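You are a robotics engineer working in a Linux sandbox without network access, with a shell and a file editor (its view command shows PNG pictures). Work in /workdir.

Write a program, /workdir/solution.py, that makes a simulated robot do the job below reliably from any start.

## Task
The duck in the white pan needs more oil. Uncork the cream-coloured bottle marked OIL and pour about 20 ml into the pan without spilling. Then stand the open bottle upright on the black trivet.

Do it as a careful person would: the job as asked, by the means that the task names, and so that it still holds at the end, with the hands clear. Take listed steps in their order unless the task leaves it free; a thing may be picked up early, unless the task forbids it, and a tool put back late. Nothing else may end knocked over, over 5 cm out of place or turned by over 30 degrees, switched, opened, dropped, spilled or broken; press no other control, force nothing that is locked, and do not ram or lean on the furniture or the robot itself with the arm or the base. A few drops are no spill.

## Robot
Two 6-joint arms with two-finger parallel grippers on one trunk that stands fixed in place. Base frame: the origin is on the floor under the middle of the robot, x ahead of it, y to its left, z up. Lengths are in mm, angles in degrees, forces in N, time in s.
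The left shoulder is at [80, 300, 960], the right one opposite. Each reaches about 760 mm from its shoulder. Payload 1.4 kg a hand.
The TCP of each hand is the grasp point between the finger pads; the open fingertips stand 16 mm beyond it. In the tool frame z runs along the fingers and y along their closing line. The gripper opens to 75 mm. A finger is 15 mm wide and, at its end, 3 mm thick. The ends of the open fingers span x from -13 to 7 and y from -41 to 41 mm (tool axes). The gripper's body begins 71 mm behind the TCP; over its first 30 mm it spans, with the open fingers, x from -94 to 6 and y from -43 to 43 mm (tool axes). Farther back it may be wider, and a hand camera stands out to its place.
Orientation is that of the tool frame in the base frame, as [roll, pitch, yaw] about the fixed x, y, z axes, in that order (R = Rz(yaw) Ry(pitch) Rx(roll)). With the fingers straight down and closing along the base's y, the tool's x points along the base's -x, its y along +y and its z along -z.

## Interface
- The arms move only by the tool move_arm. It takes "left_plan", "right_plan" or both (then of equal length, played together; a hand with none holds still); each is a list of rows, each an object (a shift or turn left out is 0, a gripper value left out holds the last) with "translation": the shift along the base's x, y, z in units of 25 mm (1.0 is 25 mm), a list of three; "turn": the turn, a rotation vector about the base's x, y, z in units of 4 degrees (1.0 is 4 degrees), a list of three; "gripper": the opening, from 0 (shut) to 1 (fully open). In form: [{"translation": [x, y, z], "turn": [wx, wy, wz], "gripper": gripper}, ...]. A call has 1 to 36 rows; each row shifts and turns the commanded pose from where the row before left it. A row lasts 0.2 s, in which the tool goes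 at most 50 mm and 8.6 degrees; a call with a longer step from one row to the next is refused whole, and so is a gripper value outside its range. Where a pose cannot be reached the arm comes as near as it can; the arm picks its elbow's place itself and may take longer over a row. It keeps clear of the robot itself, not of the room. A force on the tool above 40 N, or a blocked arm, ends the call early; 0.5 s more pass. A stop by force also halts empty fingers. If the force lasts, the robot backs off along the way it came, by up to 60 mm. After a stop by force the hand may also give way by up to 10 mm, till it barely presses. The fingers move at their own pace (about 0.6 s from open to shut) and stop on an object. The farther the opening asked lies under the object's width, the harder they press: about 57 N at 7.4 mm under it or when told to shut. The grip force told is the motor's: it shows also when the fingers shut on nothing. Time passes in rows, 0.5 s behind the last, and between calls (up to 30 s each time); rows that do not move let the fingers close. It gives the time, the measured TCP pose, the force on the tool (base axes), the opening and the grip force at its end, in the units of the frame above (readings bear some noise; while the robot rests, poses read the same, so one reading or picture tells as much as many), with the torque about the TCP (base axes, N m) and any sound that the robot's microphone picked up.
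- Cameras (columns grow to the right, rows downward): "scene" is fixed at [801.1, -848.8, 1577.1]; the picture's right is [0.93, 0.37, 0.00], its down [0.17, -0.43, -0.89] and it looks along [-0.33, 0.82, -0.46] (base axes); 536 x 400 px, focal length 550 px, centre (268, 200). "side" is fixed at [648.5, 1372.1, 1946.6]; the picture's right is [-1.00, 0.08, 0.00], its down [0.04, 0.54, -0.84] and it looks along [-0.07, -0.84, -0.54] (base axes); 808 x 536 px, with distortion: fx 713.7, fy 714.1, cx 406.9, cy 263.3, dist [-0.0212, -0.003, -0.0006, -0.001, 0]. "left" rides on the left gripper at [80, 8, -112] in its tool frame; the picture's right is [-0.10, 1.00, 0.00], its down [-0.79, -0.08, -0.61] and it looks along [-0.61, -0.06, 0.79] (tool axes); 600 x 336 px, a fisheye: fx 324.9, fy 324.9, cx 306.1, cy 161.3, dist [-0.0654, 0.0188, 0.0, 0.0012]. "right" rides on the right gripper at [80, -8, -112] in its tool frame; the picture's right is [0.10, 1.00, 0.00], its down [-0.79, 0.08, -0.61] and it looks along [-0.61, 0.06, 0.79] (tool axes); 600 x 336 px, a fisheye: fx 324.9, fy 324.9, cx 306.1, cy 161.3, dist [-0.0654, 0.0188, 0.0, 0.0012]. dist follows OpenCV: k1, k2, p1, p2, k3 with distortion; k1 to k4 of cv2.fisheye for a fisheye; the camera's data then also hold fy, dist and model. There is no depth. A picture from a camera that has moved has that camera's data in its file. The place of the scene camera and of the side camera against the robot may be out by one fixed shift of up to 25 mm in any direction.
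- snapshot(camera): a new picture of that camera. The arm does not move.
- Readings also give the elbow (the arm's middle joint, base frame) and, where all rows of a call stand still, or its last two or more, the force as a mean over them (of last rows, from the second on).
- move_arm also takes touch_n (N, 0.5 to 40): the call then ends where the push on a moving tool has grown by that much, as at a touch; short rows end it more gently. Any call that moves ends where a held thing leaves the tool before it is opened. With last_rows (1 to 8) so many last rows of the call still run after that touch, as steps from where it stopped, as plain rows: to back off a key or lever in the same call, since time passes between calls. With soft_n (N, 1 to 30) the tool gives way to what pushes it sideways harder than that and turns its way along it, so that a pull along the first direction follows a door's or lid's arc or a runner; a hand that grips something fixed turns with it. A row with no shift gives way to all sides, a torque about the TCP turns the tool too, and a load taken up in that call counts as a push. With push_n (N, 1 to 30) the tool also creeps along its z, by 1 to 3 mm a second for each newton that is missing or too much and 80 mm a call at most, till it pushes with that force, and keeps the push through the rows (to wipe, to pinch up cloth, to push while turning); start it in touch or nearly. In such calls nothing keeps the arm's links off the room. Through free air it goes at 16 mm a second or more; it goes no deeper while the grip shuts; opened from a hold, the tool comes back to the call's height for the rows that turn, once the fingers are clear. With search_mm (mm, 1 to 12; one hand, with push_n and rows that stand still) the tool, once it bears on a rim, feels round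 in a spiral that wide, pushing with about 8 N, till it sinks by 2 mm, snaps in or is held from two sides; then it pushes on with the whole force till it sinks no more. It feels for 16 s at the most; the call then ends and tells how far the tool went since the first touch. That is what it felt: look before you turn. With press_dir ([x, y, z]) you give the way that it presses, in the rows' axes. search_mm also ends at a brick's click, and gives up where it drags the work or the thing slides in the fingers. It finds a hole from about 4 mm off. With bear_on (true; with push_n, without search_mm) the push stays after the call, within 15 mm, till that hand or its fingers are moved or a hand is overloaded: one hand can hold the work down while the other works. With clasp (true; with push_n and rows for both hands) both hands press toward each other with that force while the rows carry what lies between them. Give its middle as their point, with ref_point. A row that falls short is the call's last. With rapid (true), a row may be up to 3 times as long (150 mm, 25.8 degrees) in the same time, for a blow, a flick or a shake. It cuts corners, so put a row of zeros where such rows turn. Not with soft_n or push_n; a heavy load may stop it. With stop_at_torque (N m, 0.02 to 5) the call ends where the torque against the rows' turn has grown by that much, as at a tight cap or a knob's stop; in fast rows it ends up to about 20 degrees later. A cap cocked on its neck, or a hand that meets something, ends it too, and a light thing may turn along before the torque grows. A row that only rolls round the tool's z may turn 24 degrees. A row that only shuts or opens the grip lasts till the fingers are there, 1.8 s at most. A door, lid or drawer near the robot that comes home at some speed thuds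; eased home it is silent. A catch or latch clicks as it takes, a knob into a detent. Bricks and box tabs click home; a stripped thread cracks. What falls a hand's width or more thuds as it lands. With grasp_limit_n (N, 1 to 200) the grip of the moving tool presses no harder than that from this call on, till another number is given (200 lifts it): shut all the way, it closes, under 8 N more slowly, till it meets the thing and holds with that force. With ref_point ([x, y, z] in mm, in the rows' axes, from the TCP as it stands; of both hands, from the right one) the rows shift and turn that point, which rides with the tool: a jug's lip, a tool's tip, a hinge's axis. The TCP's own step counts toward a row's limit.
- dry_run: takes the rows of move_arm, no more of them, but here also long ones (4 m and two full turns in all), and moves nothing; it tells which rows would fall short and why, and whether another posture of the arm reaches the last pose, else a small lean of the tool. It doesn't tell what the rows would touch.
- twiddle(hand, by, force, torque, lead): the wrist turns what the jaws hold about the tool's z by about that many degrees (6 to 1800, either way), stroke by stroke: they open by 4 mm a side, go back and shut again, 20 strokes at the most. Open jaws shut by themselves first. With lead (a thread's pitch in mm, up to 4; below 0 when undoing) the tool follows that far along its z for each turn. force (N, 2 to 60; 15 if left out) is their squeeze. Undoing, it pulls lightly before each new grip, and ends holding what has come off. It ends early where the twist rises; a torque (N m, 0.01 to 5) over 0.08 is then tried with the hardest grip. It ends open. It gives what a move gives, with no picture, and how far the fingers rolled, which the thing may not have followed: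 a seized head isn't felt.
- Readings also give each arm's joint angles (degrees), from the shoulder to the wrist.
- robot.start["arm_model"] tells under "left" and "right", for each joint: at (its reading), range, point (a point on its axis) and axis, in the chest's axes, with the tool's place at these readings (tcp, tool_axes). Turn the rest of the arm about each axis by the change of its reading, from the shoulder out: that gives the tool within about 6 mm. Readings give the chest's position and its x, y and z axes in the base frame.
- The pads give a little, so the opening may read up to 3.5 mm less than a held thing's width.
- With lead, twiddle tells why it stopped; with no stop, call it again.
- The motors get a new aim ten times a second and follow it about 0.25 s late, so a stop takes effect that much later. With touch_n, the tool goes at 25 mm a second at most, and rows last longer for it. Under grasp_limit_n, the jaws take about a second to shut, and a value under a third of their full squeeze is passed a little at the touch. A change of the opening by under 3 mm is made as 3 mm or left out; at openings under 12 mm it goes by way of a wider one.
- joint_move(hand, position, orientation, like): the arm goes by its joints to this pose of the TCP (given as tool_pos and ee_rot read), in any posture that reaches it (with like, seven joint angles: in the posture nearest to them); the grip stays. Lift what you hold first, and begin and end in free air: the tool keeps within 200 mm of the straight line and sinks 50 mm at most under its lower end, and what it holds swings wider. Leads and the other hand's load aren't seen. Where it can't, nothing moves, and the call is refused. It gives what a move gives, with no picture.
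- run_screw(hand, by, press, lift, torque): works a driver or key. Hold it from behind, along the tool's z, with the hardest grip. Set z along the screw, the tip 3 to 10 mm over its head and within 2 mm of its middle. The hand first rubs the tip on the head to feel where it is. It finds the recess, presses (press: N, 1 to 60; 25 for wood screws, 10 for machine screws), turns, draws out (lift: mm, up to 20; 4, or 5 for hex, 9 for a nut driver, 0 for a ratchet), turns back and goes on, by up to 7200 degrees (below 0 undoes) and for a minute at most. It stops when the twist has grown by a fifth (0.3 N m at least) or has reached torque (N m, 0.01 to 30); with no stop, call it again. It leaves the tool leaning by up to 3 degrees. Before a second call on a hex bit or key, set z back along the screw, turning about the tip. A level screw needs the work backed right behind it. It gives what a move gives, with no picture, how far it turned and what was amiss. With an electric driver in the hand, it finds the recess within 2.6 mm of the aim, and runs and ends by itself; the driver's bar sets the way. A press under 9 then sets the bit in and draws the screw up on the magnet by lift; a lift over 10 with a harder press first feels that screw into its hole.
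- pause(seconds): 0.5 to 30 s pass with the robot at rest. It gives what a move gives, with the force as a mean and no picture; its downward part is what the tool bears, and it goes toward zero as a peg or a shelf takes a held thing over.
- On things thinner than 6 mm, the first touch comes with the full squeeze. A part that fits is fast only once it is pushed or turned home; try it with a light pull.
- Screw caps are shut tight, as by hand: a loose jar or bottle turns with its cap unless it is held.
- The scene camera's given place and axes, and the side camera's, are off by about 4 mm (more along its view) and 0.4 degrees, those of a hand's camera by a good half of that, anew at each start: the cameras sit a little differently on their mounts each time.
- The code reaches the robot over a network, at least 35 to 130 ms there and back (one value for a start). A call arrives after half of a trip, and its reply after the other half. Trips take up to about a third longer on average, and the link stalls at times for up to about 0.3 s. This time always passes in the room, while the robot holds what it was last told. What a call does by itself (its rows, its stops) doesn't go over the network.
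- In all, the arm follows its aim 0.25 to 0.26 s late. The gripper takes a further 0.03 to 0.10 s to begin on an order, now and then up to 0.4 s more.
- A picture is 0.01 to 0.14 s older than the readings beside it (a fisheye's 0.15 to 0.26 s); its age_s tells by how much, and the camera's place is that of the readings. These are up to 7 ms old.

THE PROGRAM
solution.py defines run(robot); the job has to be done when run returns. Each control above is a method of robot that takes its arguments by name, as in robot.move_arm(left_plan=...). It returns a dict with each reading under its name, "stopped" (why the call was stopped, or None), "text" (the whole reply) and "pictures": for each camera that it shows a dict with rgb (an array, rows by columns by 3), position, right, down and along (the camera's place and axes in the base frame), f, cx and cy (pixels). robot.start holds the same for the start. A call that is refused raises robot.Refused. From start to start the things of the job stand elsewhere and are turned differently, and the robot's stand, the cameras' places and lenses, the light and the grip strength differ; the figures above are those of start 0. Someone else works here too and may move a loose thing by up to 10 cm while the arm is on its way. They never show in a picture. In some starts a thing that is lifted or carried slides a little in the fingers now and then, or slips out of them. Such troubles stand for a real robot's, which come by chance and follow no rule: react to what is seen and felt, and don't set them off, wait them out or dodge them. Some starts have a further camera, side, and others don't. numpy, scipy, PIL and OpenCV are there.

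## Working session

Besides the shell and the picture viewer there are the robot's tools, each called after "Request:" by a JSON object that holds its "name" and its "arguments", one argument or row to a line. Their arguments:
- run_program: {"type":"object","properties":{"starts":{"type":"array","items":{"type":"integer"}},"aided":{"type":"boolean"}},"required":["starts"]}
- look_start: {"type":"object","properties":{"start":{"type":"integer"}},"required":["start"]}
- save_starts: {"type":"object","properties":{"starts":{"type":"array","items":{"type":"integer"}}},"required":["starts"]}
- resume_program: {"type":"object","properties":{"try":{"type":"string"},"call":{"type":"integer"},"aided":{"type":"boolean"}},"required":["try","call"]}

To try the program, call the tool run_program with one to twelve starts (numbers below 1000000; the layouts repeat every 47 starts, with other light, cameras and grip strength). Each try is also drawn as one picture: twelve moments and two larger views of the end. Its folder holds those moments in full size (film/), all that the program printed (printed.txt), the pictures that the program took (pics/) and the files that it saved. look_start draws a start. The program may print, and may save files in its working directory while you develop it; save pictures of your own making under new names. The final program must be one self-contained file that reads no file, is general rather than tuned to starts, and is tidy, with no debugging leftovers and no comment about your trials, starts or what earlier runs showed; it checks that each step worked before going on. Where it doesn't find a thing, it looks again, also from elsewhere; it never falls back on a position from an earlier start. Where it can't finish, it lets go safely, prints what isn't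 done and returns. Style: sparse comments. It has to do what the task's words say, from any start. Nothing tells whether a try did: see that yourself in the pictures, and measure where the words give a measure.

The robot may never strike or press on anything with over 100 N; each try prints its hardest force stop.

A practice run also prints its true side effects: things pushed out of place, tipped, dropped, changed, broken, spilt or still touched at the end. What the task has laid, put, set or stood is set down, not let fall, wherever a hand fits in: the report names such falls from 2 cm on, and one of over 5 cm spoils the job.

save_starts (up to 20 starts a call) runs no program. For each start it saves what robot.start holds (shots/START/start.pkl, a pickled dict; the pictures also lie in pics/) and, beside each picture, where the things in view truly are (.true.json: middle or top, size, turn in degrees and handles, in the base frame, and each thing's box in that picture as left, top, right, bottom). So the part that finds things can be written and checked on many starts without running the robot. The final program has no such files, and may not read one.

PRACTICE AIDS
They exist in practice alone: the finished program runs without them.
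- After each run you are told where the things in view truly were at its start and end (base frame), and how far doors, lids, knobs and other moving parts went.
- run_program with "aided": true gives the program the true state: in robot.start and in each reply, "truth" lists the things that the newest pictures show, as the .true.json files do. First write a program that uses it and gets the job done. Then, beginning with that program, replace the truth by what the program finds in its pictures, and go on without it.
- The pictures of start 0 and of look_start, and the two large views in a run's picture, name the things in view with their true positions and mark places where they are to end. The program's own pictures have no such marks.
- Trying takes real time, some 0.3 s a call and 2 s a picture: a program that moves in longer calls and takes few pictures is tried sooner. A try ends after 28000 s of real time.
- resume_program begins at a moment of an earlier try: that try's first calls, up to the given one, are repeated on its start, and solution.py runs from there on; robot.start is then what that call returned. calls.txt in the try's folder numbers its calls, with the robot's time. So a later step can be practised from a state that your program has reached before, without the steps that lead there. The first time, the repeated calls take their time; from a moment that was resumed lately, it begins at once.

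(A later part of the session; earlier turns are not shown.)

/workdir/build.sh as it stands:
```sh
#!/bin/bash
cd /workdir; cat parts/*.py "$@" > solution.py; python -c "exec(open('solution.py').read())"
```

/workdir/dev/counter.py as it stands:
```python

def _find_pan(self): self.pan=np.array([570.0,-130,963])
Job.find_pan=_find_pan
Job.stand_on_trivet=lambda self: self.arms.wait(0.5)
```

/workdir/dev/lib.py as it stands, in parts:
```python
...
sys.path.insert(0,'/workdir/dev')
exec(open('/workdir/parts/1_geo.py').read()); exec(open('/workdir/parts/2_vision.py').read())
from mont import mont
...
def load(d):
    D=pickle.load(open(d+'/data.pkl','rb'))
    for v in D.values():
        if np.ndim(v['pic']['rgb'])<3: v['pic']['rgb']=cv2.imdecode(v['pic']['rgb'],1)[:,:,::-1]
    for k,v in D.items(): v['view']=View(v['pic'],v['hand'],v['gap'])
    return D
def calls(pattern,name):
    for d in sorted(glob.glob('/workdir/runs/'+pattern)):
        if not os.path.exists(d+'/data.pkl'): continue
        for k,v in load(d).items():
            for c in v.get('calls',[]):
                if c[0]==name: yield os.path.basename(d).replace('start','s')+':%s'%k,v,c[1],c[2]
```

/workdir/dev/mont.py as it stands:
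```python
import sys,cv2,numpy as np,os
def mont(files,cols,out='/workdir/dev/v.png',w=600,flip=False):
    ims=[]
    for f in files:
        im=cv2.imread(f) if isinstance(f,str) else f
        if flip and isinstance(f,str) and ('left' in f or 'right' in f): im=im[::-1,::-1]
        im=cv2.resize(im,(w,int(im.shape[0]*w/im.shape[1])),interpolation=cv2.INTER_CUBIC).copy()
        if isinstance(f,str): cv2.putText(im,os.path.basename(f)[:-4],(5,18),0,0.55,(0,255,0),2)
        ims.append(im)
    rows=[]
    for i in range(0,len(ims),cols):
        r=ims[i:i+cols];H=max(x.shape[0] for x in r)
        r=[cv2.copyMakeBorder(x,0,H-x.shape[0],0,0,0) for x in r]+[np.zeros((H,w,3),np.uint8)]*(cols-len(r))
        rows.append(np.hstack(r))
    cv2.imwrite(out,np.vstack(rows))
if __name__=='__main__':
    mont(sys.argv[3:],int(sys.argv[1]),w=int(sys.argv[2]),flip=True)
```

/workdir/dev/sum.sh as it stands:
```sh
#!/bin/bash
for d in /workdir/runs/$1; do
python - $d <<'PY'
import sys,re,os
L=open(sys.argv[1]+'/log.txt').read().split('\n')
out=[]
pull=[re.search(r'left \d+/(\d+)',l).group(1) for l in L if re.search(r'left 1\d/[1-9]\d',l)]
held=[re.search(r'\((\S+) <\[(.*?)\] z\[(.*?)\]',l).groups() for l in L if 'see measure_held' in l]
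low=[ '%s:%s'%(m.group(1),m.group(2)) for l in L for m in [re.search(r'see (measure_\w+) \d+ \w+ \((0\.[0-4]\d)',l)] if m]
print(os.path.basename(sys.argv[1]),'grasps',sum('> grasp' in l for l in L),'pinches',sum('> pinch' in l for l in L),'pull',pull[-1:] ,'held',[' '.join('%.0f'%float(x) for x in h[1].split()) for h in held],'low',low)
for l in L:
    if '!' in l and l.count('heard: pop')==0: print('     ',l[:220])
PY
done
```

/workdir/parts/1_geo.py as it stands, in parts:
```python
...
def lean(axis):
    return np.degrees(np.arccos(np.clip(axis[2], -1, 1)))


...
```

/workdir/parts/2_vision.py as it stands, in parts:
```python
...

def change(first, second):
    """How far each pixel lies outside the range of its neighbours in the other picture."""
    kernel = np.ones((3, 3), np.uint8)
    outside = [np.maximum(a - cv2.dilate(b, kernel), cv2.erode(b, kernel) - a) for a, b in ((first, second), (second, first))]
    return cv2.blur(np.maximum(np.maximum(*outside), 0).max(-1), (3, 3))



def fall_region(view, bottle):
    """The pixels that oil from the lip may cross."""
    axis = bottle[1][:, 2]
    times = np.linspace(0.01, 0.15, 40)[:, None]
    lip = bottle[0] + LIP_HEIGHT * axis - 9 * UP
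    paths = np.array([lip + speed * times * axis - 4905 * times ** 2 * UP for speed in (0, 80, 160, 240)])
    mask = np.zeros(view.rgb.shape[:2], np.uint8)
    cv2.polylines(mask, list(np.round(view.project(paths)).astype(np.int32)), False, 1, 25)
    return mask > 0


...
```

```bash
cd /workdir; dev/sum.sh '030*'; for s in 4 10; do grep flicker runs/030_start$s/log.txt | cut -c1-190; done; grep -n "pinch\|pull\|release\|!" runs/030_start10/log.txt | cut -c1-150
```

```text
030_start10 grasps 2 pinches 1 pull ['16'] held ['93 1 21', '95 1 22', '93 0 21', '95 0 32'] low ['measure_close:0.47', 'measure_held:0.41', 'measure_close:0.48', 'measure_held:0.42', 'measure_held:0.37']
        27.2    ! stopped in row 5 (right hand): the held thing left the tool; the commanded pose is now the measured one ['stopped in row 5 (right hand): the held thing left the tool; the commanded pose is now the measured on
030_start4 grasps 1 pinches 1 pull ['28'] held ['95 -0 23', '96 -0 21', '96 -0 28'] low ['measure_held:0.42', 'measure_held:0.48']
        66.9    ! stopped in row 6 (left hand): the force on the tool passed its limit at 40 N (the readings are from after the stop); the commanded pose is now the measured one ['stopped in row 6 (left hand): the force on the
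 111.9   flicker 14 t 111.90 111.90 111.90 111.90 tilt 64.4 [31, 13, 16] true [555.0, -234.0, 1043.0] 63 read [ 557.3 -232.2 1049.8]
 113.5   flicker 18 t 113.50 113.50 113.50 113.50 tilt 67.0 [28, 5, 13] true [554.0, -235.0, 1043.0] 66 read [ 557.1 -233.4 1050.6]
 113.5   flicker 22 t 113.50 113.50 113.50 113.50 tilt 67.0 [23, 25, 16] true [554.0, -235.0, 1043.0] 66 read [ 557.1 -233.4 1050.6]
 113.5   flicker 26 t 113.50 113.50 113.50 113.50 tilt 67.0 [9, 11, 21] true [554.0, -235.0, 1043.0] 66 read [ 557.1 -233.4 1050.6]
 113.5   flicker 30 t 113.50 113.50 113.50 113.50 tilt 67.0 [17, 4, 15] true [554.0, -235.0, 1043.0] 66 read [ 557.1 -233.4 1050.6]
 113.5   flicker 34 t 113.50 113.50 113.50 113.50 tilt 67.0 [12, 8, 17] true [554.0, -235.0, 1043.0] 66 read [ 557.1 -233.4 1050.6]
 113.5   flicker 38 t 113.50 113.50 113.50 113.50 tilt 67.0 [37, 20, 40] true [554.0, -235.0, 1043.0] 66 read [ 557.1 -233.4 1050.6]
 127.1   flicker 23 t 127.10 127.10 127.10 127.10 tilt 65.0 [6, 6, 5] true [574.0, -235.0, 1041.0] 64 read [ 560.1 -230.4 1069.4]
 128.8   flicker 27 t 128.80 128.80 128.80 128.80 tilt 65.3 [6, 6, 16] true [574.0, -236.0, 1042.0] 64 read [ 560.1 -231.2 1069.4]
 130.5   flicker 31 t 130.50 130.50 130.50 130.50 tilt 66.1 [7, 16, 16] true [574.0, -236.0, 1041.0] 65 read [ 559.9 -231.6 1069.4]
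 132.2   flicker 35 t 132.20 132.20 132.20 132.20 tilt 66.4 [17, 6, 4] true [574.0, -236.0, 1042.0] 65 read [ 560.  -231.5 1069.6]
 133.9   flicker 39 t 133.90 133.90 133.90 133.90 tilt 66.8 [18, 4, 6] true [575.0, -236.0, 1042.0] 66 read [ 560.1 -231.8 1069.7]
 135.7   flicker 43 t 135.70 135.70 135.70 135.70 tilt 67.3 [20, 7, 5] true [575.0, -236.0, 1042.0] 66 read [ 560.1 -232.  1069.8]
 137.4   flicker 47 t 137.40 137.40 137.40 137.40 tilt 67.7 [13, 9, 12] true [575.0, -236.0, 1042.0] 67 read [ 560.2 -231.8 1069.8]
 139.2   flicker 51 t 139.20 139.20 139.20 139.20 tilt 68.2 [8, 8, 12] true [575.0, -237.0, 1042.0] 67 read [ 560.4 -231.9 1070.1]
 140.8   flicker 55 t 140.80 140.80 140.80 140.80 tilt 68.7 [13, 14, 51] true [575.0, -237.0, 1042.0] 68 read [ 560.4 -232.3 1070.5]
 142.5   flicker 59 t 142.50 142.50 142.50 142.50 tilt 71.5 [20, 13, 16] true [576.0, -237.0, 1043.0] 70 read [ 561.  -232.8 1071.1]
 142.5   flicker 63 t 142.50 142.50 142.50 142.50 tilt 71.5 [14, 10, 16] true [576.0, -237.0, 1043.0] 70 read [ 561.  -232.8 1071.1]
 142.5   flicker 67 t 142.50 142.50 142.50 142.50 tilt 71.5 [6, 14, 4] true [576.0, -237.0, 1043.0] 70 read [ 561.  -232.8 1071.1]
 142.5   flicker 71 t 142.50 142.50 142.50 142.50 tilt 71.5 [12, 12, 6] true [576.0, -237.0, 1043.0] 70 read [ 561.  -232.8 1071.1]
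 142.5   flicker 75 t 142.50 142.50 142.50 142.50 tilt 71.5 [15, 14, 14] true [576.0, -237.0, 1043.0] 70 read [ 561.  -232.8 1071.1]
 142.5   flicker 79 t 142.50 142.50 142.50 142.50 tilt 71.5 [5, 12, 21] true [576.0, -237.0, 1043.0] 70 read [ 561.  -232.8 1071.1]
43:  27.2    ! stopped in row 5 (right hand): the held thing left the tool; the commanded pose is now the measured one ['stopped in row 5 (right hand)
103:  62.5 > pinch
119:  77.0 < pinch True
120:  77.0 > pull
129:  88.4    ! None ['heard: pop']
132:  88.4 < pull True
```

```bash
cd /workdir/dev; cat > fl.py <<'E'
from lib import *
D=load('/workdir/runs/'+sys.argv[1]); ims=[]
for n in map(int,sys.argv[2:]):
    a,b=D[n]['view'],D[n+1]['view']; reg=fall_region(a,D[n]['bottle']); c=change(a.rgb,b.rgb)
    e=(cv2.dilate(reg.astype(np.uint8),np.ones((3,3)))>0)&~reg
    for im in (a.rgb[:,:,::-1].copy(),b.rgb[:,:,::-1].copy(),np.clip(128+3*(a.rgb-b.rgb)[:,:,::-1],0,255)):
        im[e]=(0,255,0); im=im[::-1,::-1][:200,:360]; ims.append(im.astype(np.uint8))
    print(n,np.unravel_index((c*reg).argmax(),c.shape),(c*reg).max(),D[n]['pic'].get('age_s'),list(D[n]['pic']))
mont(ims,3,w=640)
E
python fl.py 030_start10 57 25 81; cat ../runs/030_start10/calls.txt | tail -32 | head -12
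```

```text
57 (np.int64(176), np.int64(511)) 51.666668 0.223 ['position', 'right', 'down', 'along', 'f', 'cx', 'cy', 'fy', 'dist', 'model', 'age_s', 'rgb']
25 (np.int64(164), np.int64(496)) 5.2222223 0.238 ['position', 'right', 'down', 'along', 'f', 'cx', 'cy', 'fy', 'dist', 'model', 'age_s', 'rgb']
81 (np.int64(169), np.int64(503)) 21.11111 0.22 ['position', 'right', 'down', 'along', 'f', 'cx', 'cy', 'fy', 'dist', 'model', 'age_s', 'rgb']
135 140.8 s move_arm
136 140.9 s snapshot
137 141.1 s snapshot
138 141.2 s snapshot
139 141.4 s snapshot
140 142.5 s move_arm
141 142.6 s snapshot
142 142.8 s snapshot
143 142.9 s snapshot
144 143.1 s snapshot
145 143.3 s snapshot
146 143.5 s snapshot
```

View /workdir/dev/v.png

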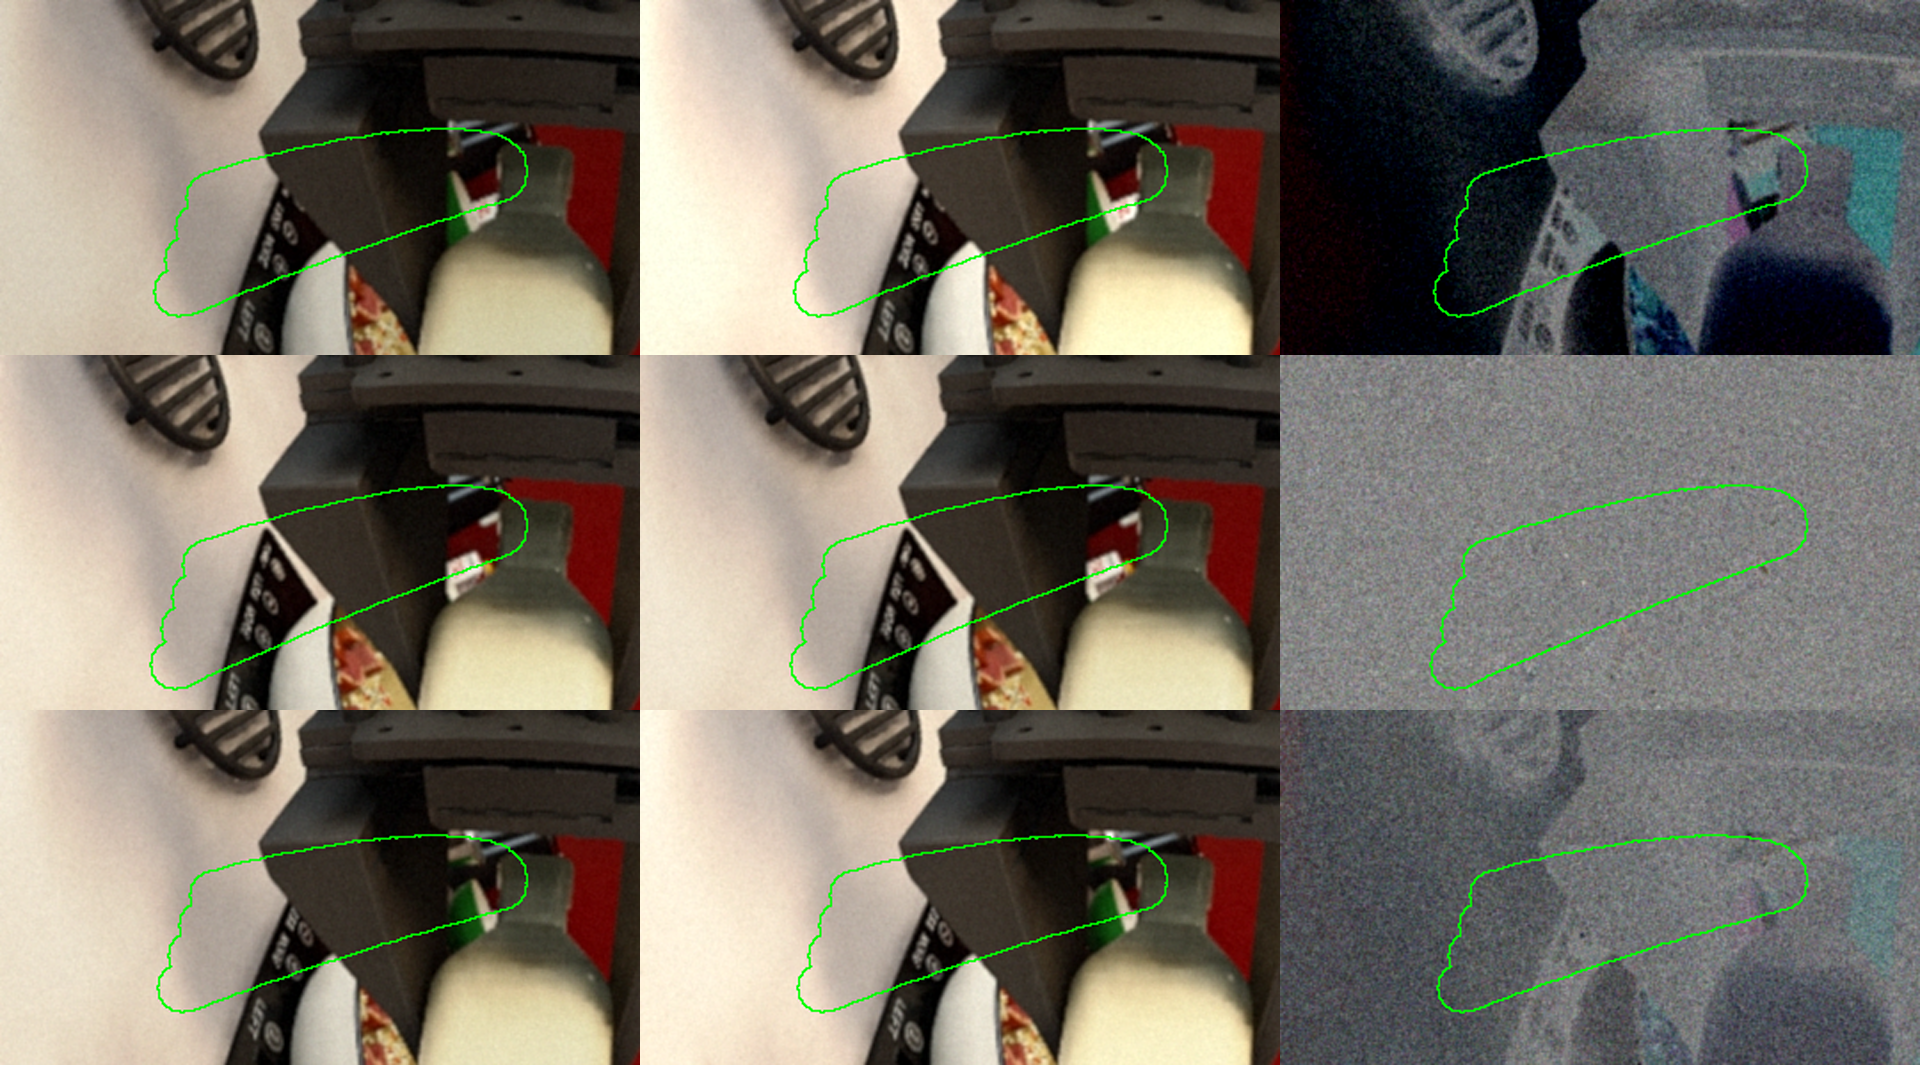

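```bash
cd /workdir; python - <<'E'
p='parts/2_vision.py'; s=open(p).read()
a=s.index('def change('); b=s.index('def fall_region')
s=s[:a]+'''def change(first, second):
    """How far each pixel lies outside the range of its neighbours in the other picture, exposure aside."""
    dark, bright = sorted((cv2.GaussianBlur(rgb, (0, 0), 0.7) for rgb in (first, second)), key=np.mean)
    levels = [np.percentile(rgb[::3, ::3], np.linspace(0, 100, 41), axis=(0, 1)) for rgb in (dark, bright)]
    dark = np.dstack([np.interp(dark[..., c], levels[0][:, c], levels[1][:, c]) for c in range(3)]).astype(np.float32)
    kernel = np.ones((3, 3), np.uint8)
    outside = [np.maximum(a - cv2.dilate(b, kernel), cv2.erode(b, kernel) - a) for a, b in ((dark, bright), (bright, dark))]
    return cv2.blur(np.maximum(np.maximum(*outside), 0).max(-1), (3, 3))


'''+s[b:]
open(p,'w').write(s)
E
cd dev; cat > fs.py <<'E'
from lib import *
for d in sorted(glob.glob('/workdir/runs/'+sys.argv[1])):
    D=load(d); print(d)
    for f in sorted({v['first'] for v in D.values() if 'first' in v}):
        V=[v['view'] for v in D.values() if v.get('first')==f]; reg=fall_region(V[0],D[f]['bottle']); t=time.time()
        C=[change(a.rgb,b.rgb)*reg for a,b in zip(V,V[1:])]
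        print(f,'t %.1f tilt %.1f'%(D[f]['t'],lean(D[f]['bottle'][1][:,2])),' '.join('%2.0f/%-2.0f'%(c[:,:400].max(),c[:,400:].max()) for c in C),'  %.2f'%(time.time()-t))
E
python fs.py '030*'
```

```text
/workdir/runs/030_start10
23 t 127.1 tilt 65.0  3/6   4/4   4/4    0.11
27 t 128.8 tilt 65.3  4/4   4/4   4/5    0.09
31 t 130.5 tilt 66.1  4/4   4/4   4/4    0.08
35 t 132.2 tilt 66.4  5/4   3/4   3/4    0.08
39 t 133.9 tilt 66.8  4/4   4/4   3/4    0.08
43 t 135.7 tilt 67.3  4/7   4/4   5/4    0.08
47 t 137.4 tilt 67.7  4/5   4/4   4/4    0.08
51 t 139.2 tilt 68.2  4/4   3/5   4/4    0.09
55 t 140.8 tilt 68.7  4/4   5/5   6/4    0.09
59 t 142.5 tilt 71.5 15/13  5/4   4/5    0.08
63 t 142.5 tilt 71.5  4/4   4/4   4/3    0.08
67 t 142.5 tilt 71.5  4/5   5/4   4/4    0.09
71 t 142.5 tilt 71.5  4/4   5/4   3/4    0.10
75 t 142.5 tilt 71.5  5/4   3/4   4/4    0.16
79 t 142.5 tilt 71.5  3/5   5/5   4/5    0.12
/workdir/runs/030_start4
14 t 111.9 tilt 64.4  4/5   5/5   4/4    0.08
18 t 113.5 tilt 67.0  5/4   4/5   4/13   0.08
22 t 113.5 tilt 67.0  6/5   4/4   5/5    0.08
26 t 113.5 tilt 67.0  4/6   5/9   3/18   0.08
30 t 113.5 tilt 67.0  4/4   4/5   3/12   0.07
34 t 113.5 tilt 67.0  4/5   5/4   7/8    0.08
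38 t 113.5 tilt 67.0  4/5   4/6   5/4    0.09
```

```bash
cd /workdir/dev; sed -i 's/np.clip(128+3\*(a.rgb-b.rgb)\[:,:,::-1\],0,255)/np.dstack([np.clip(c*12,0,255)]*3)/' fl.py; python fl.py 030_start4 20 28 32
```

```text
20 (np.int64(178), np.int64(455)) 12.689437 0.183 ['position', 'right', 'down', 'along', 'f', 'cx', 'cy', 'fy', 'dist', 'model', 'age_s', 'rgb']
28 (np.int64(175), np.int64(451)) 17.716566 0.167 ['position', 'right', 'down', 'along', 'f', 'cx', 'cy', 'fy', 'dist', 'model', 'age_s', 'rgb']
32 (np.int64(177), np.int64(453)) 12.038048 0.161 ['position', 'right', 'down', 'along', 'f', 'cx', 'cy', 'fy', 'dist', 'model', 'age_s', 'rgb']
```

View /workdir/dev/v.png

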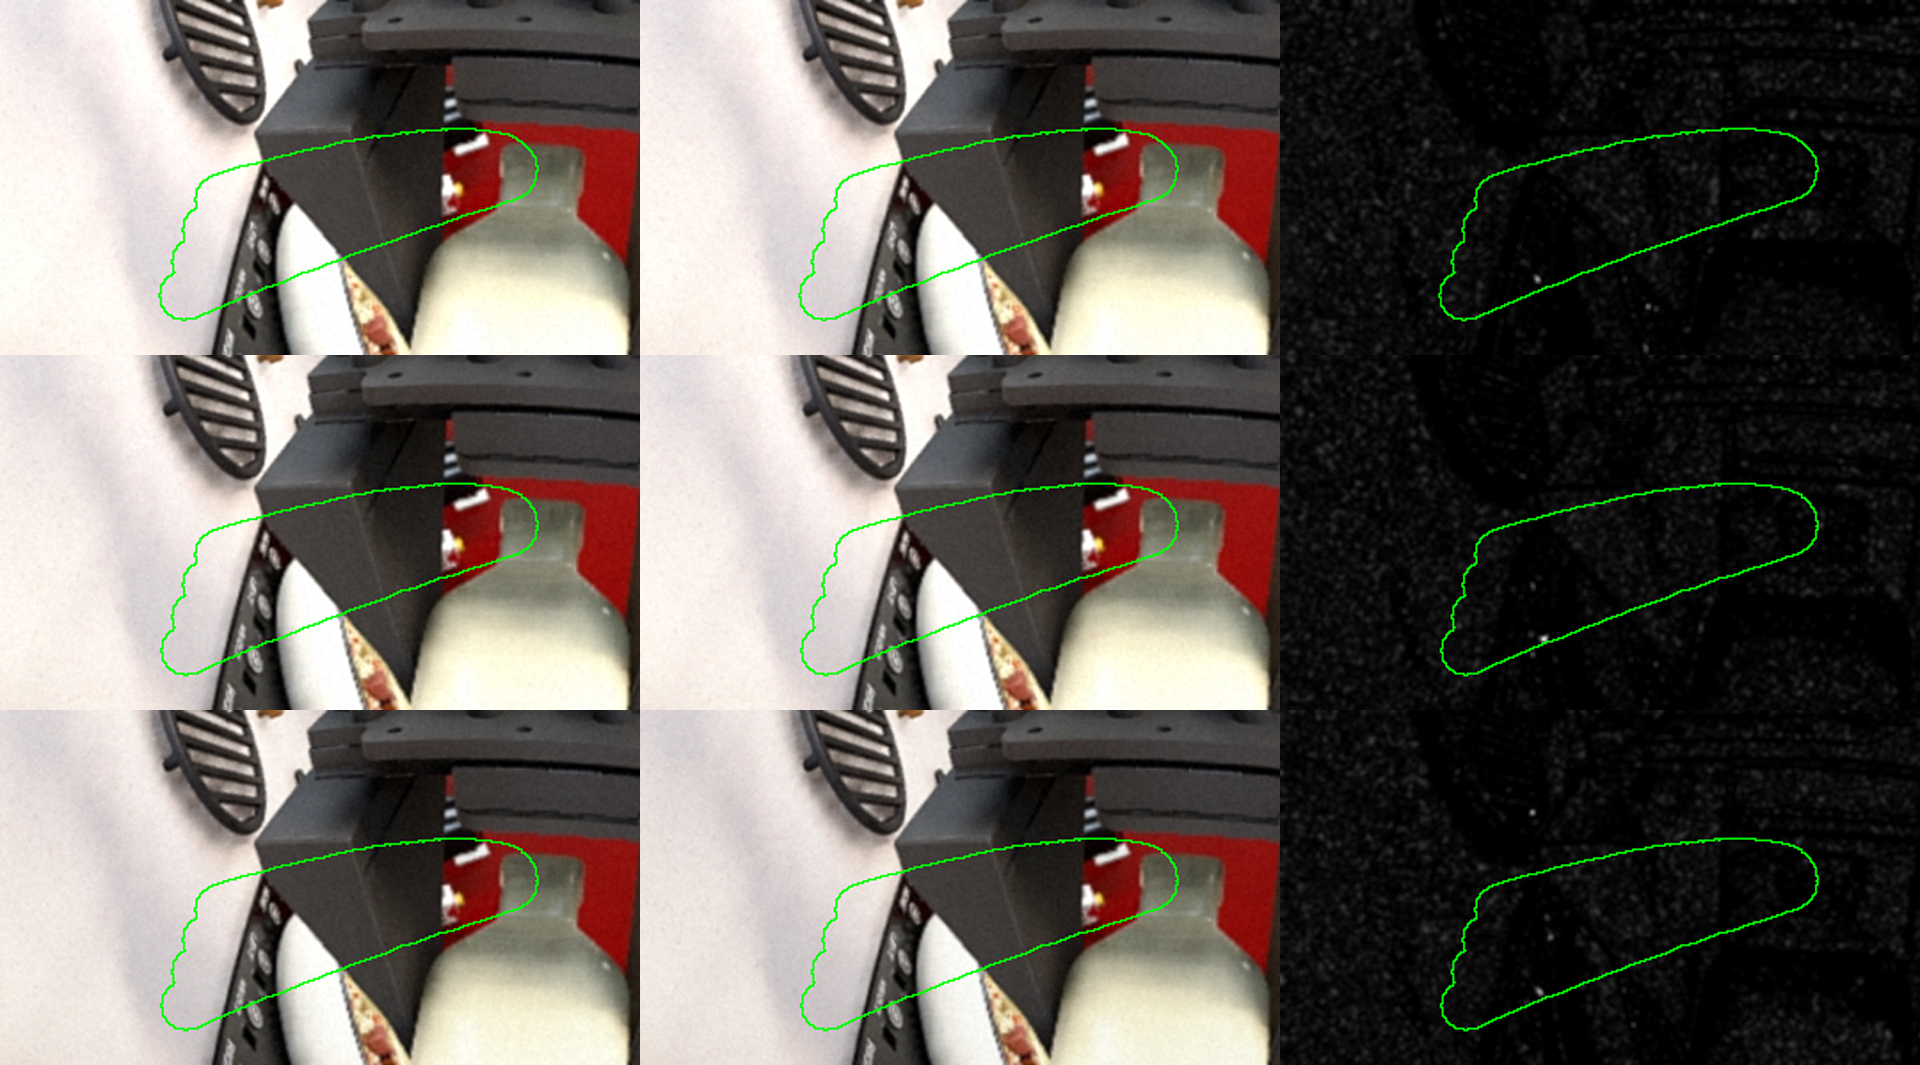

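```bash
cd /workdir; sed -i 's/self.pan=np.array(\[570.0,-130,963\])/self.pan=np.array([560.0,-130,963])/' dev/counter.py; ./build.sh dev/trace.py dev/counter.py
```

```text
(no output)
```

Request:
{"name": "run_program", "arguments": {
  "starts": [1,2,3,5],
  "aided": true
}}

```text
start 1: the program ran to its end; ended at 107 s after 121 calls; force stops 0; side effects: oil is still touched; picture: runs/031_start1/film.png
truly, at the start (base frame, mm): oil bottle middle [414.0, -125.0, 976.0], turned -96.0 degrees; shallow casserole pan middle [770.0, -110.0, 934.0], turned -90.0 degrees; trivet top [418.0, 130.0, 918.0], turned 164.0 degrees; trivet middle [418.0, 130.0, 909.0], turned 164.0 degrees; cork stopper middle [414.0, -125.0, 1055.0], turned -96.0 degrees; top drawer unit drawer middle [640.0, 350.0, 777.0], slid to 0.0 (shut 0.0, open 635.0); steel mixing bowl middle [715.0, 400.0, 950.0], turned -90.0 degrees; slotted turner middle [758.0, 217.0, 916.0], turned -2.0 degrees; hob power key middle [624.0, 10.0, 905.0], slid to -0.0 (shut 0.0, open 2.0)
truly, at the end (base frame, mm): oil bottle middle [541.0, -211.0, 1055.0], turned -83.0 degrees; shallow casserole pan middle [770.0, -110.0, 934.0], turned -90.0 degrees; trivet top [418.0, 130.0, 918.0], turned 164.0 degrees; middle zone key middle [624.0, -195.0, 905.0], slid to -0.0 (shut 0.0, open 2.0); right zone key middle [624.0, -250.0, 905.0], slid to -0.0 (shut 0.0, open 2.0); left zone key middle [624.0, -140.0, 905.0], slid to -0.0 (shut 0.0, open 2.0); duck piece middle [680.0, -190.0, 921.0], turned -90.0 degrees; duck piece middle [665.0, -136.0, 921.0], turned -90.0 degrees; duck piece middle [690.0, -154.0, 923.0], turned -90.0 degrees; duck piece middle [704.0, -208.0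, 924.0], turned -90.0 degrees; plus key middle [624.0, -75.0, 905.0], slid to -0.0 (shut 0.0, open 2.0); duck piece middle [704.0, -170.0, 920.0], turned -90.0 degrees; duck piece middle [685.0, -107.0, 919.0], turned -90.0 degrees; duck piece middle [709.0, -123.0, 918.0], turned -90.0 degrees; duck piece middle [728.0, -194.0, 922.0], turned -90.0 degrees; minus key middle [624.0, -35.0, 905.0], slid to -0.0 (shut 0.0, open 2.0)
truly, parts that move: top drawer unit drawer slides from 0 (shut) to 635 (open) mm: 0 at the start, 0 to 0 on the way, 0 at the end; hob power key slides from 0 (shut) to 2 (open) mm: -0 at the start, -0 to -0 on the way, -0 at the end; middle zone key slides from 0 (shut) to 2 (open) mm: -0 at the start, -0 to -0 on the way, -0 at the end; left zone key slides from 0 (shut) to 2 (open) mm: -0 at the start, -0 to -0 on the way, -0 at the end; right zone key slides from 0 (shut) to 2 (open) mm: -0 at the start, -0 to -0 on the way, -0 at the end; plus key slides from 0 (shut) to 2 (open) mm: -0 at the start, -0 to -0 on the way, -0 at the end; minus key slides from 0 (shut) to 2 (open) mm: -0 at the start, -0 to -0 on the way, -0 at the end

start 2: the program ran to its end; ended at 203 s after 363 calls; force stops 0; side effects: spilled 16 ml or g; oil is still touched; something was spilt; picture: runs/031_start2/film.png
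truly, at the start (base frame, mm): oil bottle middle [441.0, -26.0, 976.0], turned 151.0 degrees; shallow casserole pan middle [770.0, -60.0, 934.0], turned -90.0 degrees; trivet top [417.0, 137.0, 918.0], turned 106.0 degrees; trivet middle [417.0, 137.0, 909.0], turned 106.0 degrees; cork stopper middle [441.0, -26.0, 1055.0], turned 151.0 degrees; hob power key middle [624.0, 60.0, 905.0], slid to -0.0 (shut 0.0, open 2.0); top drawer unit drawer middle [640.0, 400.0, 777.0], slid to 0.0 (shut 0.0, open 635.0); slotted turner middle [758.0, 267.0, 916.0], turned -2.0 degrees; steel mixing bowl middle [715.0, 450.0, 950.0], turned -90.0 degrees; minus key middle [624.0, 15.0, 905.0], slid to -0.0 (shut 0.0, open 2.0)
truly, at the end (base frame, mm): oil bottle middle [546.0, -210.0, 1092.0], turned 98.0 degrees; shallow casserole pan middle [770.0, -60.0, 934.0], turned -90.0 degrees; trivet top [417.0, 137.0, 918.0], turned 106.0 degrees; right zone key middle [624.0, -200.0, 905.0], slid to -0.0 (shut 0.0, open 2.0); middle zone key middle [624.0, -145.0, 905.0], slid to -0.0 (shut 0.0, open 2.0); duck piece middle [680.0, -140.0, 921.0], turned -90.0 degrees; left zone key middle [624.0, -90.0, 905.0], slid to -0.0 (shut 0.0, open 2.0); duck piece middle [704.0, -158.0, 924.0], turned -90.0 degrees; duck piece middle [665.0, -86.0, 921.0], turned -90.0 degrees; duck piece middle [690.0, -104.0, 923.0], turned -90.0 degrees; duck piece middle [720.0, -168.0, 921.0], turned -90.0 degrees; duck piece middle [704.0, -120.0, 920.0], turned -90.0 degrees; duck piece middle [728.0, -144.0, 922.0], turned -90.0 degrees; trivet middle [417.0, 137.0, 909.0], turned 106.0 degrees; duck piece middle [685.0, -57.0, 919.0], turned -90.0 degrees; plus key middle [624.0, -25.0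, 905.0], slid to -0.0 (shut 0.0, open 2.0)
truly, parts that move: hob power key slides from 0 (shut) to 2 (open) mm: -0 at the start, -0 to -0 on the way, -0 at the end; top drawer unit drawer slides from 0 (shut) to 635 (open) mm: 0 at the start, 0 to 0 on the way, 0 at the end; minus key slides from 0 (shut) to 2 (open) mm: -0 at the start, -0 to -0 on the way, -0 at the end; left zone key slides from 0 (shut) to 2 (open) mm: -0 at the start, -0 to -0 on the way, -0 at the end; middle zone key slides from 0 (shut) to 2 (open) mm: -0 at the start, -0 to -0 on the way, -0 at the end; plus key slides from 0 (shut) to 2 (open) mm: -0 at the start, -0 to -0 on the way, -0 at the end; right zone key slides from 0 (shut) to 2 (open) mm: -0 at the start, -0 to -0 on the way, -0 at the end

start 3: the program ran to its end; ended at 115 s after 103 calls; force stops 0; side effects: oil is still touched; picture: runs/031_start3/film.png
truly, at the start (base frame, mm): oil bottle middle [480.0, -133.0, 976.0], turned 20.0 degrees; shallow casserole pan middle [770.0, -60.0, 934.0], turned -90.0 degrees; trivet top [421.0, 147.0, 918.0], turned -53.0 degrees; trivet middle [421.0, 147.0, 909.0], turned -53.0 degrees; cork stopper middle [480.0, -133.0, 1055.0], turned 20.0 degrees; top drawer unit drawer middle [640.0, 400.0, 777.0], slid to 0.0 (shut 0.0, open 635.0); slotted turner middle [758.0, 267.0, 916.0], turned -2.0 degrees; steel mixing bowl middle [715.0, 450.0, 950.0], turned -90.0 degrees
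truly, at the end (base frame, mm): oil bottle middle [535.0, -213.0, 1056.0], turned 8.0 degrees; shallow casserole pan middle [770.0, -60.0, 934.0], turned -90.0 degrees; trivet top [421.0, 147.0, 918.0], turned -53.0 degrees; right zone key middle [624.0, -200.0, 905.0], slid to -0.0 (shut 0.0, open 2.0); middle zone key middle [624.0, -145.0, 905.0], slid to -0.0 (shut 0.0, open 2.0); duck piece middle [680.0, -140.0, 921.0], turned -90.0 degrees; left zone key middle [624.0, -90.0, 905.0], slid to -0.0 (shut 0.0, open 2.0); duck piece middle [704.0, -158.0, 924.0], turned -90.0 degrees; duck piece middle [665.0, -86.0, 921.0], turned -90.0 degrees; duck piece middle [690.0, -104.0, 923.0], turned -90.0 degrees; duck piece middle [704.0, -120.0, 920.0], turned -90.0 degrees; duck piece middle [728.0, -144.0, 922.0], turned -90.0 degrees; duck piece middle [685.0, -57.0, 919.0], turned -90.0 degrees; plus key middle [624.0, -25.0, 905.0], slid to -0.0 (shut 0.0, open 2.0); duck piece middle [709.0, -73.0, 918.0], turned -90.0 degrees; duck piece middle [760.0, -149.0, 925.0], turned -90.0 degrees
truly, parts that move: top drawer unit drawer slides from 0 (shut) to 635 (open) mm: 0 at the start, 0 to 0 on the way, 0 at the end; right zone key slides from 0 (shut) to 2 (open) mm: -0 at the start, -0 to -0 on the way, -0 at the end; middle zone key slides from 0 (shut) to 2 (open) mm: -0 at the start, -0 to -0 on the way, -0 at the end; left zone key slides from 0 (shut) to 2 (open) mm: -0 at the start, -0 to -0 on the way, -0 at the end; plus key slides from 0 (shut) to 2 (open) mm: -0 at the start, -0 to -0 on the way, -0 at the end; minus key slides from 0 (shut) to 2 (open) mm: -0 at the start, -0 to -0 on the way, -0 at the end; hob power key slides from 0 (shut)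 to 2 (open) mm: -0 at the start, -0 to -0 on the way, -0 at the end

start 5: the program ran to its end; ended at 155 s after 263 calls; force stops 0; side effects: spilled 14 ml or g; oil is still touched; something was spilt; picture: runs/031_start5/film.png
truly, at the start (base frame, mm): oil bottle middle [514.0, -132.0, 976.0], turned 63.0 degrees; shallow casserole pan middle [770.0, -60.0, 934.0], turned -90.0 degrees; trivet top [460.0, 27.0, 918.0], turned -108.0 degrees; trivet middle [460.0, 27.0, 909.0], turned -108.0 degrees; hob power key middle [624.0, 60.0, 905.0], slid to -0.0 (shut 0.0, open 2.0); cork stopper middle [514.0, -132.0, 1055.0], turned 63.0 degrees; top drawer unit drawer middle [640.0, 400.0, 777.0], slid to 0.0 (shut 0.0, open 635.0); slotted turner middle [758.0, 267.0, 916.0], turned -2.0 degrees; minus key middle [624.0, 15.0, 905.0], slid to -0.0 (shut 0.0, open 2.0); steel mixing bowl middle [715.0, 450.0, 950.0], turned -90.0 degrees
truly, at the end (base frame, mm): oil bottle middle [541.0, -213.0, 1079.0], turned 10.0 degrees; shallow casserole pan middle [770.0, -60.0, 934.0], turned -90.0 degrees; trivet top [460.0, 27.0, 918.0], turned -108.0 degrees; right zone key middle [624.0, -200.0, 905.0], slid to -0.0 (shut 0.0, open 2.0); middle zone key middle [624.0, -145.0, 905.0], slid to -0.0 (shut 0.0, open 2.0); duck piece middle [680.0, -140.0, 921.0], turned -90.0 degrees; left zone key middle [624.0, -90.0, 905.0], slid to -0.0 (shut 0.0, open 2.0); duck piece middle [704.0, -158.0, 924.0], turned -90.0 degrees; duck piece middle [665.0, -86.0, 921.0], turned -90.0 degrees; duck piece middle [690.0, -104.0, 923.0], turned -90.0 degrees; duck piece middle [720.0, -168.0, 921.0], turned -90.0 degrees; duck piece middle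 [704.0, -120.0, 920.0], turned -90.0 degrees; duck piece middle [728.0, -144.0, 922.0], turned -90.0 degrees; duck piece middle [685.0, -57.0, 919.0], turned -90.0 degrees; plus key middle [624.0, -25.0, 905.0], slid to -0.0 (shut 0.0, open 2.0); duck piece middle [709.0, -73.0, 918.0], turned -90.0 degrees
truly, parts that move: hob power key slides from 0 (shut) to 2 (open) mm: -0 at the start, -0 to -0 on the way, -0 at the end; top drawer unit drawer slides from 0 (shut) to 635 (open) mm: 0 at the start, 0 to 0 on the way, 0 at the end; minus key slides from 0 (shut) to 2 (open) mm: -0 at the start, -0 to -0 on the way, -0 at the end; right zone key slides from 0 (shut) to 2 (open) mm: -0 at the start, -0 to -0 on the way, -0 at the end; middle zone key slides from 0 (shut) to 2 (open) mm: -0 at the start, -0 to -0 on the way, -0 at the end; left zone key slides from 0 (shut) to 2 (open) mm: -0 at the start, -0 to -0 on the way, -0 at the end; plus key slides from 0 (shut) to 2 (open) mm: -0 at the start, -0 to -0 on the way, -0 at the end
```

```bash
cd /workdir; dev/sum.sh '031*'; for s in 1 2 3 5; do echo S$s; grep flicker runs/031_start$s/log.txt | sed 's/ t [0-9. ]* tilt/ tilt/' | tail -11 | cut -c1-130; done
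```

```text
031_start1 grasps 1 pinches 1 pull ['12'] held ['94 -2 26', '92 -0 26', '95 -1 24'] low ['measure_held:0.43']
031_start2 grasps 1 pinches 1 pull ['18'] held ['96 0 21', '96 0 22', '97 -0 28'] low ['measure_held:0.47', 'measure_held:0.49']
031_start3 grasps 1 pinches 1 pull ['18'] held ['92 -0 18', '92 -1 17', '94 -2 23'] low ['measure_held:0.43', 'measure_held:0.42']
031_start5 grasps 1 pinches 1 pull ['16'] held ['98 -0 22', '98 -0 21', '99 -0 21'] low []
S1
  91.3   flicker 14 tilt 64.8 [12, 11, 6] true [547.0, -225.0, 1040.0] 66 read [ 550.  -229.3 1036.9]
  92.8   flicker 18 tilt 65.2 [1, 1, 8] true [547.0, -225.0, 1040.0] 66 read [ 549.8 -229.3 1037.2]
  94.3   flicker 22 tilt 65.8 [1, 1, 2] true [547.0, -225.0, 1041.0] 67 read [ 550.2 -229.5 1038.2]
  95.9   flicker 26 tilt 66.3 [1, 1, 0] true [547.0, -225.0, 1041.0] 67 read [ 549.9 -229.1 1038. ]
  97.4   flicker 30 tilt 66.6 [1, 37, 12] true [547.0, -225.0, 1041.0] 68 read [ 550.1 -229.4 1038.2]
  99.0   flicker 34 tilt 69.1 [13, 1, 2] true [547.0, -225.0, 1043.0] 70 read [ 549.8 -229.6 1040.5]
  99.0   flicker 38 tilt 69.1 [1, 4, 7] true [547.0, -225.0, 1043.0] 70 read [ 549.8 -229.6 1040.5]
  99.0   flicker 42 tilt 69.1 [14, 3, 1] true [547.0, -225.0, 1043.0] 70 read [ 549.8 -229.6 1040.5]
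  99.0   flicker 46 tilt 69.1 [1, 2, 1] true [547.0, -225.0, 1043.0] 70 read [ 549.8 -229.6 1040.5]
  99.0   flicker 50 tilt 69.1 [1, 1, 4] true [547.0, -225.0, 1043.0] 70 read [ 549.8 -229.6 1040.5]
  99.0   flicker 54 tilt 69.1 [0, 5, 1] true [547.0, -225.0, 1043.0] 70 read [ 549.8 -229.6 1040.5]
S2
 184.0   flicker 210 tilt 87.4 [5, 5, 4] true [554.0, -225.0, 1043.0] 86 read [ 551.6 -230.9 1049.3]
 185.8   flicker 214 tilt 88.1 [5, 4, 5] true [554.0, -225.0, 1044.0] 86 read [ 551.6 -230.8 1050.1]
 187.6   flicker 218 tilt 88.3 [4, 5, 5] true [555.0, -224.0, 1044.0] 86 read [ 552.  -230.3 1050.2]
 189.4   flicker 222 tilt 89.0 [4, 4, 4] true [555.0, -224.0, 1044.0] 87 read [ 552.  -230.3 1050.7]
 191.2   flicker 226 tilt 89.6 [68, 54, 52] true [555.0, -224.0, 1045.0] 88 read [ 552.1 -230.1 1051.3]
 193.1   flicker 230 tilt 91.8 [61, 81, 106] true [554.0, -224.0, 1045.0] 90 read [ 551.8 -230.1 1051.5]
 193.1   flicker 234 tilt 91.8 [53, 34, 71] true [554.0, -224.0, 1045.0] 90 read [ 551.8 -230.1 1051.5]
 193.1   flicker 238 tilt 91.8 [67, 77, 74] true [554.0, -224.0, 1045.0] 90 read [ 551.8 -230.1 1051.5]
 193.1   flicker 242 tilt 91.8 [76, 89, 104] true [554.0, -224.0, 1045.0] 90 read [ 551.8 -230.1 1051.5]
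 193.1   flicker 246 tilt 91.8 [85, 81, 90] true [554.0, -224.0, 1045.0] 90 read [ 551.8 -230.1 1051.5]
 193.1   flicker 250 tilt 91.8 [49, 57, 55] true [554.0, -224.0, 1045.0] 90 read [ 551.8 -230.1 1051.5]
S3
 100.2   flicker 15 tilt 64.5 [17, 4, 13] true [545.0, -234.0, 1042.0] 63 read [ 547.1 -232.1 1051.8]
 102.5   flicker 19 tilt 65.1 [20, 25, 7] true [545.0, -235.0, 1042.0] 64 read [ 547.  -232.7 1051.6]
 104.7   flicker 23 tilt 67.8 [33, 4, 6] true [545.0, -236.0, 1043.0] 66 read [ 547.2 -233.4 1052. ]
 104.7   flicker 27 tilt 67.8 [3, 3, 3] true [545.0, -236.0, 1042.0] 66 read [ 547.2 -233.4 1052. ]
 104.7   flicker 31 tilt 67.8 [5, 3, 19] true [545.0, -236.0, 1042.0] 66 read [ 547.2 -233.4 1052. ]
 104.7   flicker 35 tilt 67.8 [15, 3, 22] true [545.0, -236.0, 1042.0] 66 read [ 547.2 -233.4 1052. ]
 104.7   flicker 39 tilt 67.8 [21, 8, 6] true [545.0, -236.0, 1042.0] 66 read [ 547.2 -233.4 1052. ]
 104.7   flicker 43 tilt 67.8 [3, 13, 6] true [545.0, -236.0, 1042.0] 66 read [ 547.2 -233.4 1052. ]
S5
 139.2   flicker 127 tilt 77.9 [1, 2, 1] true [552.0, -225.0, 1053.0] 85 read [ 547.  -232.6 1055. ]
 140.8   flicker 131 tilt 78.4 [8, 1, 1] true [552.0, -225.0, 1053.0] 86 read [ 547.2 -232.8 1055.5]
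 142.3   flicker 135 tilt 78.7 [3, 1, 1] true [552.0, -223.0, 1053.0] 86 read [ 547.4 -231.9 1055.4]
 143.9   flicker 139 tilt 79.5 [1, 1, 1] true [552.0, -223.0, 1053.0] 87 read [ 547.3 -231.5 1055.4]
 145.4   flicker 143 tilt 79.9 [62, 41, 38] true [552.0, -223.0, 1054.0] 87 read [ 547.4 -231.7 1055.8]
 147.0   flicker 147 tilt 82.3 [119, 120, 124] true [553.0, -223.0, 1055.0] 90 read [ 547.7 -231.2 1057.5]
 147.0   flicker 151 tilt 82.3 [147, 119, 94] true [553.0, -223.0, 1055.0] 90 read [ 547.7 -231.2 1057.5]
 147.0   flicker 155 tilt 82.3 [118, 67, 74] true [553.0, -223.0, 1055.0] 90 read [ 547.7 -231.2 1057.5]
 147.0   flicker 159 tilt 82.3 [79, 117, 112] true [552.0, -223.0, 1055.0] 90 read [ 547.7 -231.2 1057.5]
 147.0   flicker 163 tilt 82.3 [29, 46, 45] true [552.0, -223.0, 1055.0] 90 read [ 547.7 -231.2 1057.5]
 147.0   flicker 167 tilt 82.3 [72, 36, 81] true [552.0, -223.0, 1055.0] 90 read [ 547.7 -231.2 1057.5]
```

```bash
cd /workdir/dev; cat > fl.py <<'E'
from lib import *
ims=[]; cache={}
for arg in sys.argv[1:]:
    r,s,n=arg.split(':'); n=int(n); d='/workdir/runs/%s_start%s'%(r,s)
    if d not in cache: cache[d]=load(d)
    D=cache[d]
    a,b=D[n]['view'],D[n+1]['view']; reg=fall_region(a,D[n]['bottle']); c=change(a.rgb,b.rgb)
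    e=(cv2.dilate(reg.astype(np.uint8),np.ones((3,3)))>0)&~reg
    for im in (a.rgb[:,:,::-1].copy(),b.rgb[:,:,::-1].copy(),np.dstack([np.clip(c*6,0,255)]*3)):
        im[e]=(0,255,0); im=im[::-1,::-1][50:170,70:340].astype(np.uint8).copy(); ims.append(im)
    cv2.putText(ims[-1],arg,(3,12),0,.4,(0,255,255))
    print(arg,np.unravel_index((c*reg).argmax(),c.shape),(c*reg).max())
mont(ims,3,w=540)
E
python fl.py 031:1:31 031:3:20 031:3:23 031:2:226 031:5:143 031:5:163
```

```text
031:1:31 (np.int64(248), np.int64(323)) 37.65626
031:3:20 (np.int64(244), np.int64(331)) 25.976536
031:3:23 (np.int64(248), np.int64(320)) 33.71903
031:2:226 (np.int64(231), np.int64(342)) 68.857895
031:5:143 (np.int64(232), np.int64(341)) 62.20497
031:5:163 (np.int64(236), np.int64(449)) 29.32015
```

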